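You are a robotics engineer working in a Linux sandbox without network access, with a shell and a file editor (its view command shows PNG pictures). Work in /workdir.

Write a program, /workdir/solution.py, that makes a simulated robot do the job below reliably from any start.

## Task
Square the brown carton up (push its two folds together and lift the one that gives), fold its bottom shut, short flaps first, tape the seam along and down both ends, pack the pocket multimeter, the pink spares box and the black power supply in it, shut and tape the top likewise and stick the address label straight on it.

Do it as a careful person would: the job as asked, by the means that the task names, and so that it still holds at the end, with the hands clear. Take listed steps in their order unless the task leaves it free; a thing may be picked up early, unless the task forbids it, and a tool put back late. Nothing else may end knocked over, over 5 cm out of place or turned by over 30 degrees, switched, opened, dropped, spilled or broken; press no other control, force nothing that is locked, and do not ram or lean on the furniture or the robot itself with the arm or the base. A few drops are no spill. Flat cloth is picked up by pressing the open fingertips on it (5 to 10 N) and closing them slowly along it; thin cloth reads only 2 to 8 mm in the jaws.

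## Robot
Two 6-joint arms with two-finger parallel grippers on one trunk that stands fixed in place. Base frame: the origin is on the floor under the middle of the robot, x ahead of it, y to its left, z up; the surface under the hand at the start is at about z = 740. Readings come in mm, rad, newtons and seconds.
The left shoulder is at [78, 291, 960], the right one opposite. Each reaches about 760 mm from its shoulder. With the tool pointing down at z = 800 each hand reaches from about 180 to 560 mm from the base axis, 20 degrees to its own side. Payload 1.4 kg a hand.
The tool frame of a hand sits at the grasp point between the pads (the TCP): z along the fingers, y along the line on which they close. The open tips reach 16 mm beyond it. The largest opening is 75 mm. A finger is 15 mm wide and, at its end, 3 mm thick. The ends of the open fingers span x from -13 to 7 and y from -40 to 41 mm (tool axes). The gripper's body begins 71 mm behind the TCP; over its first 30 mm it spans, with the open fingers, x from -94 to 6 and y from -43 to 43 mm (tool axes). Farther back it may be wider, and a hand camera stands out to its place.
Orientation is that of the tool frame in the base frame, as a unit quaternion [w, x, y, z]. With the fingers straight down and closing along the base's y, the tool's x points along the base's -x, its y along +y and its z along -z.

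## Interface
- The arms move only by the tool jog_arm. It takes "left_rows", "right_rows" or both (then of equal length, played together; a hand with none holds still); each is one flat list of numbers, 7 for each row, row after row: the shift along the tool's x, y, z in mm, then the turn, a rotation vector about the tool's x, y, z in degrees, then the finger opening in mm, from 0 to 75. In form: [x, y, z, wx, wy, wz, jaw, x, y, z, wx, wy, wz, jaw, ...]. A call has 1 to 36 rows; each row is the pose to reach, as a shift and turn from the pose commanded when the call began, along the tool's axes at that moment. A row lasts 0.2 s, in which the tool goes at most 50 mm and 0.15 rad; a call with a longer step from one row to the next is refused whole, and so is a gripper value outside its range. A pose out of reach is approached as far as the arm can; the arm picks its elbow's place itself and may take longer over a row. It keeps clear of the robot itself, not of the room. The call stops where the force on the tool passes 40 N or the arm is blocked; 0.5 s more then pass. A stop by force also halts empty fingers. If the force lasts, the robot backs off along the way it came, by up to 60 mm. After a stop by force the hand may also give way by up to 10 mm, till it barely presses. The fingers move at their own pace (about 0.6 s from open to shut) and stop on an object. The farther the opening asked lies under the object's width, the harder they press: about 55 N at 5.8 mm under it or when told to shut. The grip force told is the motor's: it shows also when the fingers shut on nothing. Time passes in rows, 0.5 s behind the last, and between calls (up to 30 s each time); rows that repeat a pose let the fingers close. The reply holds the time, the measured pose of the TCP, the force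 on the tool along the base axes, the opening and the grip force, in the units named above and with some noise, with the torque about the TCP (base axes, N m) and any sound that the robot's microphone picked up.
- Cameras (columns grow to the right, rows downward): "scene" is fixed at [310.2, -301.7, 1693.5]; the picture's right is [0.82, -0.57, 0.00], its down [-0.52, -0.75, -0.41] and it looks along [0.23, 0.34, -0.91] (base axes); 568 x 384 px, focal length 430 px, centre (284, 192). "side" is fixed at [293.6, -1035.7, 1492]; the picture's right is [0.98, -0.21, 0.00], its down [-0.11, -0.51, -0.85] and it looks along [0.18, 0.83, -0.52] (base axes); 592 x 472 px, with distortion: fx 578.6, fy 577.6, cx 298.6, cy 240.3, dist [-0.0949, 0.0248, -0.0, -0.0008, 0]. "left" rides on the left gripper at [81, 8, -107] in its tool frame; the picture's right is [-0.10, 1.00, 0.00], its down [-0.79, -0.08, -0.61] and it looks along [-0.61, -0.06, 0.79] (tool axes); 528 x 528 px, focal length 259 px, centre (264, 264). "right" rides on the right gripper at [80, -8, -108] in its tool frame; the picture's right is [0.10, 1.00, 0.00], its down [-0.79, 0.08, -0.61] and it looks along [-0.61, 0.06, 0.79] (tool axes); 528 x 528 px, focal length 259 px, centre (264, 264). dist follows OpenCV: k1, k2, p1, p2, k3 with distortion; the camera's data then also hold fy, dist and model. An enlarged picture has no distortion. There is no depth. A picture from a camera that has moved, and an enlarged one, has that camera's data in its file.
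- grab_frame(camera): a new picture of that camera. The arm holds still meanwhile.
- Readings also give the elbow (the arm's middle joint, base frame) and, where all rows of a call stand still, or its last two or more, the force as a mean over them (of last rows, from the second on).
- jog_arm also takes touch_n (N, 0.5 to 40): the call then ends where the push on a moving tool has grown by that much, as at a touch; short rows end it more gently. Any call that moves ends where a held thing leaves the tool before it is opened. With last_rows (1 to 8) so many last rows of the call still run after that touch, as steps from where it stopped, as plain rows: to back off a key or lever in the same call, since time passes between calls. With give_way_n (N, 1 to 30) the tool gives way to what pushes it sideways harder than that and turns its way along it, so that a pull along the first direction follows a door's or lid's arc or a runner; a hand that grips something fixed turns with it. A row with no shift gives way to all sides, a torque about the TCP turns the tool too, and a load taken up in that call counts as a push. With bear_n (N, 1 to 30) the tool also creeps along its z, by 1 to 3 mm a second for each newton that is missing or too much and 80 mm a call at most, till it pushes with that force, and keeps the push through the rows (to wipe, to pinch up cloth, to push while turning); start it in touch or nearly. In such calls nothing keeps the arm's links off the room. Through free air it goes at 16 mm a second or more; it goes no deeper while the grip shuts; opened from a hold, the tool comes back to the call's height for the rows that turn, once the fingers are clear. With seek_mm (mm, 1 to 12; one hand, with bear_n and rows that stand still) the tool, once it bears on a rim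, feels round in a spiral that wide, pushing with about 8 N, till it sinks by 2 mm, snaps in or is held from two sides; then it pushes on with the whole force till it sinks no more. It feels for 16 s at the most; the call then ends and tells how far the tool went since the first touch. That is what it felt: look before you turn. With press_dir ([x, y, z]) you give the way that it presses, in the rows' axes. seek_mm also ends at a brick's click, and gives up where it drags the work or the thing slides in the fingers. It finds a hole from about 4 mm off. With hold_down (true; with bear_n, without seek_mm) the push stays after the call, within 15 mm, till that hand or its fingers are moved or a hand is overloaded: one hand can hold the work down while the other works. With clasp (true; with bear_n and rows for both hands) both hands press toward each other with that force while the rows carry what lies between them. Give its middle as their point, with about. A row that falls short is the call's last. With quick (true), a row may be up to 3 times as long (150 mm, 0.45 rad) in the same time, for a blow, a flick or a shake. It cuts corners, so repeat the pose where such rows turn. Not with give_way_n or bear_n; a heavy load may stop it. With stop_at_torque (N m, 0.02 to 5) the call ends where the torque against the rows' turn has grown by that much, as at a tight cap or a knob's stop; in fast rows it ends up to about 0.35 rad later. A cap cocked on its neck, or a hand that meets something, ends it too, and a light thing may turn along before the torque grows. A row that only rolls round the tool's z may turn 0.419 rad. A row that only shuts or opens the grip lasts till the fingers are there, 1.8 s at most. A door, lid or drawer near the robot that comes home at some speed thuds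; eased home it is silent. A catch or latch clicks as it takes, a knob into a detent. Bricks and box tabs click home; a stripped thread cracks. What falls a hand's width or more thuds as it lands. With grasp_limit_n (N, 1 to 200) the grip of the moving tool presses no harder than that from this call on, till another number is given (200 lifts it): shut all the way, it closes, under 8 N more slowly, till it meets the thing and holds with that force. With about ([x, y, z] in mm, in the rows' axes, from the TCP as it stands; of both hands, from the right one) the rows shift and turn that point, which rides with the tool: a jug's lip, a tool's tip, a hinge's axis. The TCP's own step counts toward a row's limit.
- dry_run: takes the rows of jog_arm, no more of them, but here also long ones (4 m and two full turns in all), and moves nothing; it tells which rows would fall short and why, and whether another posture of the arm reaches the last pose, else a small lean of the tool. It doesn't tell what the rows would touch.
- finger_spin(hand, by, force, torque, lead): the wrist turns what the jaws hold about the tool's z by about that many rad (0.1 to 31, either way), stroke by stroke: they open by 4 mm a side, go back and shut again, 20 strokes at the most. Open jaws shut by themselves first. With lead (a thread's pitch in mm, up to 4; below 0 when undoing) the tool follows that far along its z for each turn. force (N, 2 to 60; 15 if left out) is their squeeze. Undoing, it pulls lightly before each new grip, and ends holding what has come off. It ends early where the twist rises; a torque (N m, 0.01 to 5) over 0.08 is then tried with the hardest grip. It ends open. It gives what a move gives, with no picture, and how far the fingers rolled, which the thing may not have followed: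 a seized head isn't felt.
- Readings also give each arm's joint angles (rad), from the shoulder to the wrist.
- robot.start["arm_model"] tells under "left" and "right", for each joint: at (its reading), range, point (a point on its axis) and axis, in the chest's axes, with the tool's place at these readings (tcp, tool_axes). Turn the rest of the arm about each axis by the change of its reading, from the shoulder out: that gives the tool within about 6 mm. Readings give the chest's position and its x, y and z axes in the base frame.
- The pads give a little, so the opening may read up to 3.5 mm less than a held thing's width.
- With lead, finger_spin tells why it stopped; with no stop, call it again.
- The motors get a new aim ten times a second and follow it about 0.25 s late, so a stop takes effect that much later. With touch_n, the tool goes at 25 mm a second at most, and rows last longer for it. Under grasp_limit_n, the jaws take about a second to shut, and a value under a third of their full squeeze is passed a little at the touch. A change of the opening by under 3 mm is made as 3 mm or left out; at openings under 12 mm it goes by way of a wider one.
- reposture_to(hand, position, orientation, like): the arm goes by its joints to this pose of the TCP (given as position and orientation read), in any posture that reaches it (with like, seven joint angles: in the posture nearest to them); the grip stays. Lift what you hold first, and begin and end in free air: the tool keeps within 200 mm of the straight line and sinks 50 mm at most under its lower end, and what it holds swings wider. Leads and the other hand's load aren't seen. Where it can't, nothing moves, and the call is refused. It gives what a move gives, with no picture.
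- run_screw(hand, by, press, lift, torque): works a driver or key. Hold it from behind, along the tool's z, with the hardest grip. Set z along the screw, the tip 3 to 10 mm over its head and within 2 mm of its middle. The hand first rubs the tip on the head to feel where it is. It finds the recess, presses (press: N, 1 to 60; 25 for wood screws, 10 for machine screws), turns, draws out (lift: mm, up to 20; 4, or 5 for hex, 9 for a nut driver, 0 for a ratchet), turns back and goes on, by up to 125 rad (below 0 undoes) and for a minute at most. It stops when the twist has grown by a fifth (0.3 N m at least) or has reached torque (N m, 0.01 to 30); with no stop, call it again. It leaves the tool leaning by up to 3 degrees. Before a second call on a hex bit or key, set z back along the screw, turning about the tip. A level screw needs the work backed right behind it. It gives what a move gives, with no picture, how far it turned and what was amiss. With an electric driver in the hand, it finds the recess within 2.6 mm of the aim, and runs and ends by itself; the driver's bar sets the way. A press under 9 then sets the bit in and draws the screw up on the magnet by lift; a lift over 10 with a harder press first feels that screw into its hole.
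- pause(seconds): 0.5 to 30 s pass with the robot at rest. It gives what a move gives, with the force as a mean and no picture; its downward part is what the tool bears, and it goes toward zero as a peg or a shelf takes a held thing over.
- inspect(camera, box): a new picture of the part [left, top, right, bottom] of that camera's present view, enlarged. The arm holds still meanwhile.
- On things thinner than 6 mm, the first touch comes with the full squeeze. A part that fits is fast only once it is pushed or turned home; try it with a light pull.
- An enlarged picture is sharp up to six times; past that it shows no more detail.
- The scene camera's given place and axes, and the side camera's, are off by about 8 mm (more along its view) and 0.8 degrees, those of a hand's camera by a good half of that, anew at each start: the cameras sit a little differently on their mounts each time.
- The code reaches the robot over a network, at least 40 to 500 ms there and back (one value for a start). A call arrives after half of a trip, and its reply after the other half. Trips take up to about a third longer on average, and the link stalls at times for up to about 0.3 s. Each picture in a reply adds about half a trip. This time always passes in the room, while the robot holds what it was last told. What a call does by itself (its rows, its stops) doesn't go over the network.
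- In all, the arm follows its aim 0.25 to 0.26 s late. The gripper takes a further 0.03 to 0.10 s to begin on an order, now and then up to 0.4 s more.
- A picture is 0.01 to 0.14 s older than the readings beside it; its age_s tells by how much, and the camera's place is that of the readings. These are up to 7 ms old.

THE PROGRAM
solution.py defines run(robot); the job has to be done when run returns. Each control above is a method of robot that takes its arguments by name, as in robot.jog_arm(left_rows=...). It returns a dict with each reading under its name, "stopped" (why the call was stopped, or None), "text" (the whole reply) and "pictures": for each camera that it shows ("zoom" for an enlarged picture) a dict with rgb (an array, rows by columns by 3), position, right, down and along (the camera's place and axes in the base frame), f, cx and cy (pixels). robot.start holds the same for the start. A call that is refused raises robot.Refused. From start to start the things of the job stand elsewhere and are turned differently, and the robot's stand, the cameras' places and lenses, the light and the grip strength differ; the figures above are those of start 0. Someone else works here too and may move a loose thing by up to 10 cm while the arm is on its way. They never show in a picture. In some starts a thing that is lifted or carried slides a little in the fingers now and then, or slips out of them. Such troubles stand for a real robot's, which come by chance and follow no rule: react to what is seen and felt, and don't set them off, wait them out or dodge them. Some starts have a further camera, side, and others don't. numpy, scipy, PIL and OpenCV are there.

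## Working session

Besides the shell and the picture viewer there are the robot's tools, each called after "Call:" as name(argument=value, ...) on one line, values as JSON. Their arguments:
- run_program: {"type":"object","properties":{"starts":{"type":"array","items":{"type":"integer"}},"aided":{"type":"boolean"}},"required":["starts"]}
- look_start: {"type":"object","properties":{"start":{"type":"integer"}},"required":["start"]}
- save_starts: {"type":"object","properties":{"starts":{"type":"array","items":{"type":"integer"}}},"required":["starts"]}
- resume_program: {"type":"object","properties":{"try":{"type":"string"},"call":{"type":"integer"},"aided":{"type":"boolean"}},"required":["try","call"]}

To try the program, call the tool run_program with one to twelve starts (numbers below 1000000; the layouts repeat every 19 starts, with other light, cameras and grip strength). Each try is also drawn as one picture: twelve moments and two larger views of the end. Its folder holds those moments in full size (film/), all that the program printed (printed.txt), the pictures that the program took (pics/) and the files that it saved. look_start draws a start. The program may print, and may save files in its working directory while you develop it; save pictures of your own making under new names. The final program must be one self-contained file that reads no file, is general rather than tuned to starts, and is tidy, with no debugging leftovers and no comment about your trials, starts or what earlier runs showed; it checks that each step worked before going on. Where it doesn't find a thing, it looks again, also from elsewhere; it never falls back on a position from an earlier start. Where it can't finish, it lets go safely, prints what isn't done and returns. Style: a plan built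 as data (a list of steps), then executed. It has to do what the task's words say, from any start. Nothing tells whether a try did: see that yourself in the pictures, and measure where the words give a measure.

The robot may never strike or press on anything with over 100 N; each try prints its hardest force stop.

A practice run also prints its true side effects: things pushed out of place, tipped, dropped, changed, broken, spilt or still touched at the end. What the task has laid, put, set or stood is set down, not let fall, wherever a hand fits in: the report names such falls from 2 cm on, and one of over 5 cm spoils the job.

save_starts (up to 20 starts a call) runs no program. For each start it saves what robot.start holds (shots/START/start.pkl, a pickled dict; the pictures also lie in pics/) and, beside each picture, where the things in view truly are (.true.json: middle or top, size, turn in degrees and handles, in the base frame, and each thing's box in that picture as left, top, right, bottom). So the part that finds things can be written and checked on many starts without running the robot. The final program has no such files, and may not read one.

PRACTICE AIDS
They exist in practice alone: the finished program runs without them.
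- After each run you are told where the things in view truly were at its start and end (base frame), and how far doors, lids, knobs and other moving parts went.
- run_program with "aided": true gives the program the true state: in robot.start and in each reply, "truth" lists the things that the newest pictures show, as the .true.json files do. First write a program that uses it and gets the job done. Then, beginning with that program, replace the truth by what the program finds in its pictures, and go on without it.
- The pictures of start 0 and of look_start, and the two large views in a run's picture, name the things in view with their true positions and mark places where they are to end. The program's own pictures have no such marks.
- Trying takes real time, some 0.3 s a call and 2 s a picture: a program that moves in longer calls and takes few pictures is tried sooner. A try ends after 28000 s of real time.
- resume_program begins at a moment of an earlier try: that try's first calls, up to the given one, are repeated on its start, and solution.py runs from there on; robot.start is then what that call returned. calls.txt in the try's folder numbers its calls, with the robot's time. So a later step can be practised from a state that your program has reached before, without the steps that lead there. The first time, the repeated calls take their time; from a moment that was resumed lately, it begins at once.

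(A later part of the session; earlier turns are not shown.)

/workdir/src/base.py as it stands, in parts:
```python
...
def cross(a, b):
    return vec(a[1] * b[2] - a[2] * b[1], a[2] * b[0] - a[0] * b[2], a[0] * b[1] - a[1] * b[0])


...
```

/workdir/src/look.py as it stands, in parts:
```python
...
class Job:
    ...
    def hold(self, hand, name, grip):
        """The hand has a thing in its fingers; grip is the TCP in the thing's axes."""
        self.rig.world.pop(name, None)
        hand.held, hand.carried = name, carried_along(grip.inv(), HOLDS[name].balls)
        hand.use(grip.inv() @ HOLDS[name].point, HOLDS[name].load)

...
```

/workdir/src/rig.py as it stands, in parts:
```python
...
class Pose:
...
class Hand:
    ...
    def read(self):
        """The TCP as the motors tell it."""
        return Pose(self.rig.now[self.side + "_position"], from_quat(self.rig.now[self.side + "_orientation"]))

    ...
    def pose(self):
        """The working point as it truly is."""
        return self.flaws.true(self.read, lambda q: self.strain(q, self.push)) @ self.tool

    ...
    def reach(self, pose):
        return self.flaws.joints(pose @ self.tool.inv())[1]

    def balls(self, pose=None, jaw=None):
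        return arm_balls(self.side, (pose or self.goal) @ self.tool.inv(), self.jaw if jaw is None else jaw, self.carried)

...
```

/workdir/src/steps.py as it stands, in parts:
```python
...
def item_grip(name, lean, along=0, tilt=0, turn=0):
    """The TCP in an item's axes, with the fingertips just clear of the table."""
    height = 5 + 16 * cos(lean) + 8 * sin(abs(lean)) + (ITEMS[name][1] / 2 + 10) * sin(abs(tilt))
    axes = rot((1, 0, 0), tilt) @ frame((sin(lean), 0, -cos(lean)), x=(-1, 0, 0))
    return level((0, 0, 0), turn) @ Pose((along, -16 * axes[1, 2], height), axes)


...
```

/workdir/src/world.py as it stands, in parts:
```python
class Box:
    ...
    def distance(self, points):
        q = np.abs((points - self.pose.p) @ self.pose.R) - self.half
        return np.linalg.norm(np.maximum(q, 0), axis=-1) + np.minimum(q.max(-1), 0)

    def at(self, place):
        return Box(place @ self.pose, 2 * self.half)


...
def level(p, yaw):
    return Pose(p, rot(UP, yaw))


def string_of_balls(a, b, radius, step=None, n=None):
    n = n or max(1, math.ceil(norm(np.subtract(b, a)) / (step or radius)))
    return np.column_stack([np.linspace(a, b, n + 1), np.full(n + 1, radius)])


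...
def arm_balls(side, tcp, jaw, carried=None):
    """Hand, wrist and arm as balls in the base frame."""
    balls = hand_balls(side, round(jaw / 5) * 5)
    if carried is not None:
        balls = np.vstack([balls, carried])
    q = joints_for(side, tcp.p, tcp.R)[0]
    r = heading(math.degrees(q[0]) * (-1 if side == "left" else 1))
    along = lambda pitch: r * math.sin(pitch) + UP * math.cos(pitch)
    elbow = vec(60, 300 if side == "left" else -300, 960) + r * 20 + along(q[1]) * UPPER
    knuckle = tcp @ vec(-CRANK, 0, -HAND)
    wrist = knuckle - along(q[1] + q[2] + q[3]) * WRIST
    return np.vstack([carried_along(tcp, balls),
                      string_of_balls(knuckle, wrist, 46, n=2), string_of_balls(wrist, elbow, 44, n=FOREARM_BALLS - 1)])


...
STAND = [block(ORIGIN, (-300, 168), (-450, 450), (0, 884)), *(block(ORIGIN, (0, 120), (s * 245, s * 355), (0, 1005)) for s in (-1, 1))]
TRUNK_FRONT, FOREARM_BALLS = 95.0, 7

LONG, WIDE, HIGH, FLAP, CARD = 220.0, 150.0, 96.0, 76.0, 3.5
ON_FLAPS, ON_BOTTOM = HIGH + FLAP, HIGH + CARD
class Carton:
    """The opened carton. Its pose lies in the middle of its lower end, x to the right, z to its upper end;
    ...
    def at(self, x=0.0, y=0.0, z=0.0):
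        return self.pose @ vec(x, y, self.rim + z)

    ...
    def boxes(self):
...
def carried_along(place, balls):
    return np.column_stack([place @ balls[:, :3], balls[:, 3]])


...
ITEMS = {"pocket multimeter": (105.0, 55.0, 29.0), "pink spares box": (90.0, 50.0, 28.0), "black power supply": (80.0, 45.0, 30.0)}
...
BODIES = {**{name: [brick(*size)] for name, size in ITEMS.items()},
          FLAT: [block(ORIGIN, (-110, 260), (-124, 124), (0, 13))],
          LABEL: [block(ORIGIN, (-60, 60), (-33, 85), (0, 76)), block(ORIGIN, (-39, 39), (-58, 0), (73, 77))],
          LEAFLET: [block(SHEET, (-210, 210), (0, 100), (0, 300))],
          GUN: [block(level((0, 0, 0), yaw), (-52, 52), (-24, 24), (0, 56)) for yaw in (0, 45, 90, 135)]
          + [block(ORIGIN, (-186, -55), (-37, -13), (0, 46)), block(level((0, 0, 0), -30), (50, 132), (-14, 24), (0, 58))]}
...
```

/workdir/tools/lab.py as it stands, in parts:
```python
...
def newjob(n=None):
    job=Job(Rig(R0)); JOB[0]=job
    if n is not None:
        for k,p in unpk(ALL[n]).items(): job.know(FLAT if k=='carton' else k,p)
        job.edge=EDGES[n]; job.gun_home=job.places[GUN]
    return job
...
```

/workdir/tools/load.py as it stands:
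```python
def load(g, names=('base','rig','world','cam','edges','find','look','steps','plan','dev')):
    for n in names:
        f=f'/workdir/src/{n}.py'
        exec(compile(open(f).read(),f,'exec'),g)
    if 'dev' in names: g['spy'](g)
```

View /workdir/v/a.png

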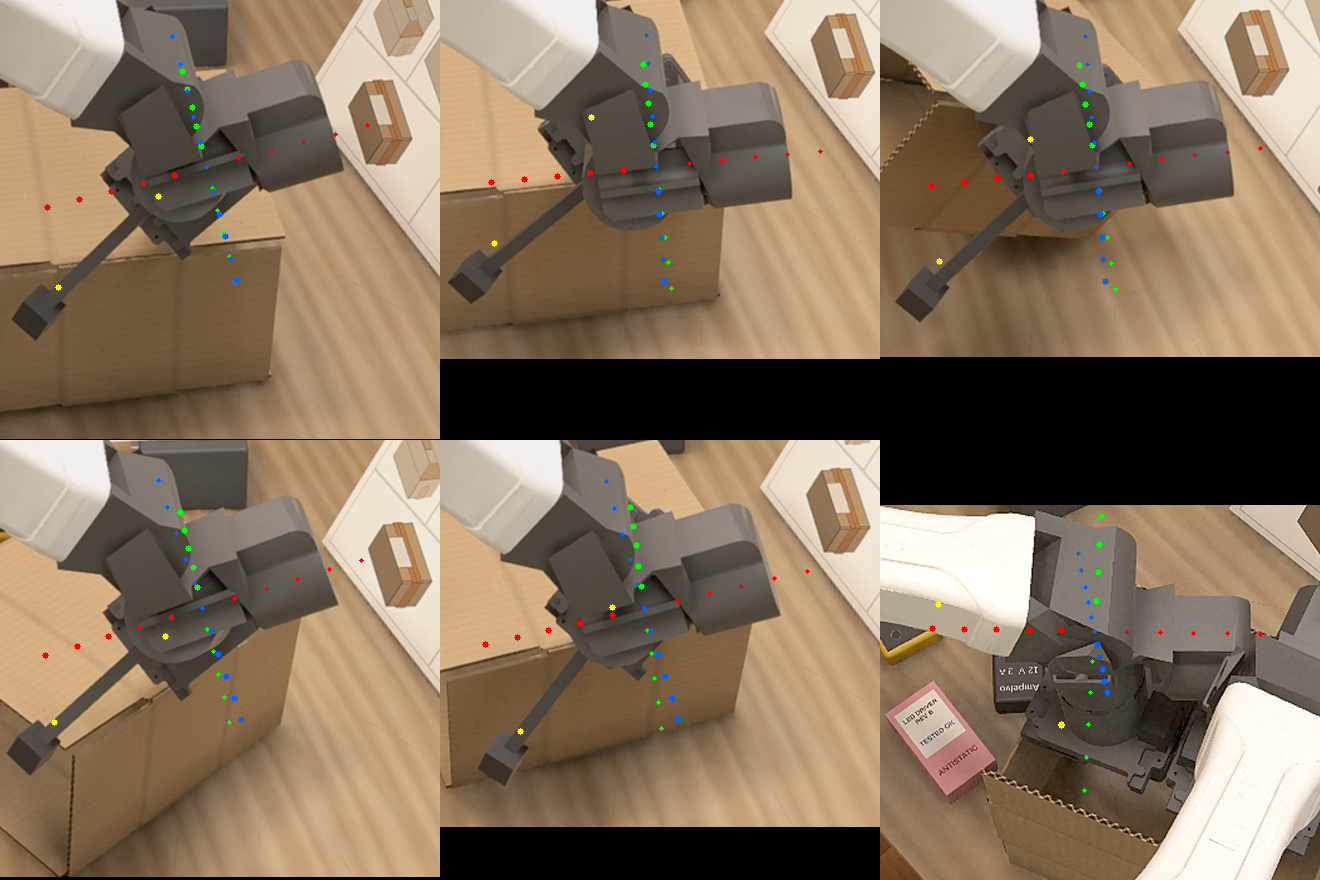

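```bash
cd /workdir
python3 - <<'E'
s=open('src/world.py').read()
s=s.replace('''    wrist = knuckle - along(q[1] + q[2] + q[3]) * WRIST
    return np.vstack([carried_along(tcp, balls),
                      string_of_balls(knuckle, wrist, 46, n=2), string_of_balls(wrist, elbow, 44, n=FOREARM_BALLS - 1)])''',
'''    link, out = along(q[1] + q[2] + q[3]), along(q[1] + q[2] + q[3] - math.pi / 2)
    wrist, motor = knuckle - link * WRIST, Pose(knuckle, np.column_stack([link, cross(out, link), out]))
    return np.vstack([carried_along(tcp, balls), carried_along(motor, MOTOR_BALLS),
                      string_of_balls(knuckle, wrist, 42, n=2), string_of_balls(wrist, elbow, 44, n=FOREARM_BALLS - 1)])''')
s=s.replace('''TRUNK_FRONT, FOREARM_BALLS = 95.0, 7
''','''TRUNK_FRONT, FOREARM_BALLS = 95.0, 7
MOTOR_BALLS = np.array([(19 * cos(a), 19 * sin(a), z, 15) for a in range(0, 360, 60) for z in (52, 79)])
''')
open('src/world.py','w').write(s)
E
cat > /tmp/w/pk.py <<'E'
exec(open('/workdir/tools/lab.py').read())
from scipy.optimize import minimize
job=newjob(0); hand=job.right
names=['lflap','lwall','rflap','rwall','nflap','nwall','fflap','fwall','floor']
BOX=[Carton(level((430,-165,TABLE),-59),ON_BOTTOM),Carton(level((460,-130,TABLE),-52),ON_BOTTOM)]
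def test(name,x,y,lean,along,tilt,placed,show=False):
    job.hold(hand,name,item_grip(name,lean,along)); w=ITEMS[name][1]; worst={}; reach=9
    for box in BOX:
        for z in (0,20,40,60,80,100,130):
            p=box.pose@Pose((x,y,2*CARD+z+3+w/2*sin(abs(tilt))),rot((1,0,0),tilt)); B=hand.balls(p,w+6*(z<30)); reach=min(reach,hand.reach(p))
            for nm,bx in zip(names[:8]+['item']*3,box.boxes()[:8]+[b.at(box.pose) for b in placed]):
                d=bx.distance(B[:,:3])-B[:,3]; k=d.argmin()
                if d[k]<worst.get(nm,(15,))[0]: worst[nm]=(round(d[k],1),tuple(((p@hand.tool.inv()).inv()@B[k,:3]).round().astype(int).tolist()))
    if show: print(name,np.round([x,y,lean,along,tilt]),round(reach,2),worst)
    return min([v[0] for v in worst.values()]+[15])
M,P,S=ITEMS
placed=[BODIES[M][0].at(Pose((0,-44,7)))]
for a in ((0,-3,0,0,8),(0,5,0,0,11),(5,5,0,0,11),(10,5,5,0,11),(20,5,10,0,11),(10,10,5,0,14)): test(M,*a,[],1)
for a in ((-40,30,-12,26,18),(-40,30,-12,26,21),(-36,30,-8,26,19),(-30,30,-4,26,19),(-42,32,-14,24,20)): test(P,*a,placed,1)
placed.append(BODIES[P][0].at(Pose((-38,30,7))))
for a in ((58,30,32,0,18),(58,30,25,-12,18),(58,30,20,-20,18),(58,28,20,-20,16),(60,30,34,0,18)): test(S,*a,placed,1)
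E
python3 /tmp/w/pk.py
```

```text
pocket multimeter [ 0 -3  0  0  8] 0.49 {'lflap': (np.float64(5.0), (86, -8, -114)), 'nflap': (np.float64(0.5), (-8, -42, -86)), 'nwall': (np.float64(6.2), (-22, -42, -86))}
pocket multimeter [ 0  5  0  0 11] 0.56 {'lflap': (np.float64(5.0), (86, -8, -114)), 'rflap': (np.float64(15.0), (-80, 42, -86)), 'nflap': (np.float64(3.4), (-80, -42, -86)), 'nwall': (np.float64(7.4), (-80, -42, -86))}
pocket multimeter [ 5  5  0  0 11] 0.55 {'lflap': (np.float64(10.0), (86, -8, -114)), 'rflap': (np.float64(10.0), (-80, 42, -86)), 'rwall': (np.float64(10.5), (-93, -52, -71)), 'nflap': (np.float64(3.4), (-51, -42, -86)), 'nwall': (np.float64(7.4), (-22, -42, -86))}
pocket multimeter [10  5  5  0 11] 0.59 {'lflap': (np.float64(5.4), (86, -8, -114)), 'rflap': (np.float64(12.0), (-93, 31, -71)), 'rwall': (np.float64(14.3), (-93, -52, -71)), 'nflap': (np.float64(2.0), (-80, -42, -86)), 'nwall': (np.float64(7.8), (-8, -42, -86))}
pocket multimeter [20  5 10  0 11] 0.62 {'lflap': (np.float64(6.5), (86, -8, -114)), 'rflap': (np.float64(9.2), (-93, 52, -71)), 'nflap': (np.float64(0.7), (-80, -42, -86)), 'nwall': (np.float64(7.9), (-8, -42, -86))}
pocket multimeter [10 10  5  0 14] 0.66 {'lflap': (np.float64(5.4), (86, -8, -114)), 'rflap': (np.float64(12.0), (-93, -32, -71)), 'rwall': (np.float64(13.2), (-93, -52, -71)), 'nflap': (np.float64(1.6), (-80, -42, -86)), 'nwall': (np.float64(6.6), (-8, -42, -86))}
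pink spares box [-40  30 -12  26  18] 0.61 {'rflap': (np.float64(2.5), (-81, 70, -149)), 'rwall': (np.float64(12.9), (-80, -42, -86)), 'nflap': (np.float64(9.5), (-44, 0, -167)), 'fflap': (np.float64(10.0), (-77, 72, -148)), 'item': (np.float64(1.5), (-44, -38, -22))}
pink spares box [-40  30 -12  26  21] 0.69 {'rflap': (np.float64(3.2), (-82, 40, -163)), 'rwall': (np.float64(12.9), (-80, -42, -86)), 'nflap': (np.float64(0.6), (-44, 0, -167)), 'nwall': (np.float64(13.3), (-8, -42, -86)), 'item': (np.float64(0.3), (-44, -38, -22))}
pink spares box [-36  30  -8  26  19] 0.67 {'lflap': (np.float64(11.7), (86, -8, -114)), 'rflap': (np.float64(12.4), (-81, 41, -162)), 'rwall': (np.float64(13.8), (-80, -42, -86)), 'nflap': (np.float64(6.1), (-43, 0, -167)), 'item': (np.float64(1.9), (6, -35, -10))}
pink spares box [-30  30  -4  26  19] 0.7 {'lflap': (np.float64(9.2), (86, -8, -114)), 'rflap': (np.float64(13.2), (-80, -42, -86)), 'rwall': (np.float64(13.6), (-80, -42, -86)), 'nflap': (np.float64(6.1), (-44, 0, -167)), 'item': (np.float64(2.0), (6, -35, -10))}
pink spares box [-42  32 -14  24  20] 0.64 {'rflap': (np.float64(-0.4), (-82, 40, -164)), 'rwall': (np.float64(14.6), (-80, -15, -86)), 'nflap': (np.float64(6.0), (-44, 0, -167)), 'fflap': (np.float64(12.3), (-65, 77, -152)), 'item': (np.float64(0.5), (-44, -38, -22))}
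black power supply [58 30 32  0 18] 0.72 {'rflap': (np.float64(9.3), (-93, -44, -71)), 'rwall': (np.float64(12.0), (-17, -8, 20)), 'nflap': (np.float64(7.4), (-80, -42, -86)), 'item': (np.float64(5.1), (6, -35, -22))}
black power supply [ 58  30  25 -12  18] 0.74 {'lflap': (np.float64(10.9), (86, -8, -114)), 'lwall': (np.float64(11.1), (86, -8, -114)), 'rflap': (np.float64(8.2), (-93, 26, -71)), 'rwall': (np.float64(12.0), (-30, -8, 23)), 'nflap': (np.float64(8.5), (-80, -42, -86)), 'item': (np.float64(4.9), (-7, -32, -10))}
black power supply [ 58  30  20 -20  18] 0.75 {'lflap': (np.float64(9.2), (86, -8, -114)), 'lwall': (np.float64(12.5), (86, -8, -114)), 'rflap': (np.float64(7.4), (-93, -44, -71)), 'rwall': (np.float64(12.0), (-40, 8, 23)), 'nflap': (np.float64(9.6), (-80, -42, -86)), 'item': (np.float64(4.8), (-7, -32, -10))}
black power supply [ 58  28  20 -20  16] 0.75 {'lflap': (np.float64(9.2), (86, -8, -114)), 'lwall': (np.float64(12.7), (86, -8, -114)), 'rflap': (np.float64(7.4), (-93, -44, -71)), 'rwall': (np.float64(12.0), (-40, -8, 23)), 'nflap': (np.float64(11.5), (-80, -42, -86)), 'item': (np.float64(3.8), (6, -32, -10))}
black power supply [60 30 34  0 18] 0.72 {'rflap': (np.float64(10.0), (-16, -8, 20)), 'rwall': (np.float64(10.0), (-16, -8, 20)), 'nflap': (np.float64(7.2), (-80, -42, -86)), 'item': (np.float64(4.5), (6, -35, -22))}
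```

```bash
cd /workdir; wc src/*.py tools/*
```

```text
    112     463    3151 src/base.py
    130     920    7443 src/cam.py
    138     922    9131 src/dev.py
    160    1231    8808 src/edges.py
    123    1021    7630 src/find.py
    189    1108    9689 src/look.py
    101     500    4445 src/plan.py
    321    1960   15282 src/rig.py
    722    4838   36505 src/steps.py
    177    1371    9087 src/world.py
      0       0       0 tools/__pycache__
     59     317    4532 tools/fake.py
      8      54     649 tools/go.py
      3      43     341 tools/l.sh
     29     122    2021 tools/lab.py
     21     768   22103 tools/layouts.pkl
      5      14     229 tools/load.py
      3      37     230 tools/logs.sh
     12      33     530 tools/mont.py
     16      85    1236 tools/moves.py
      4      46     330 tools/show.sh
   2333   15853  143372 total
```

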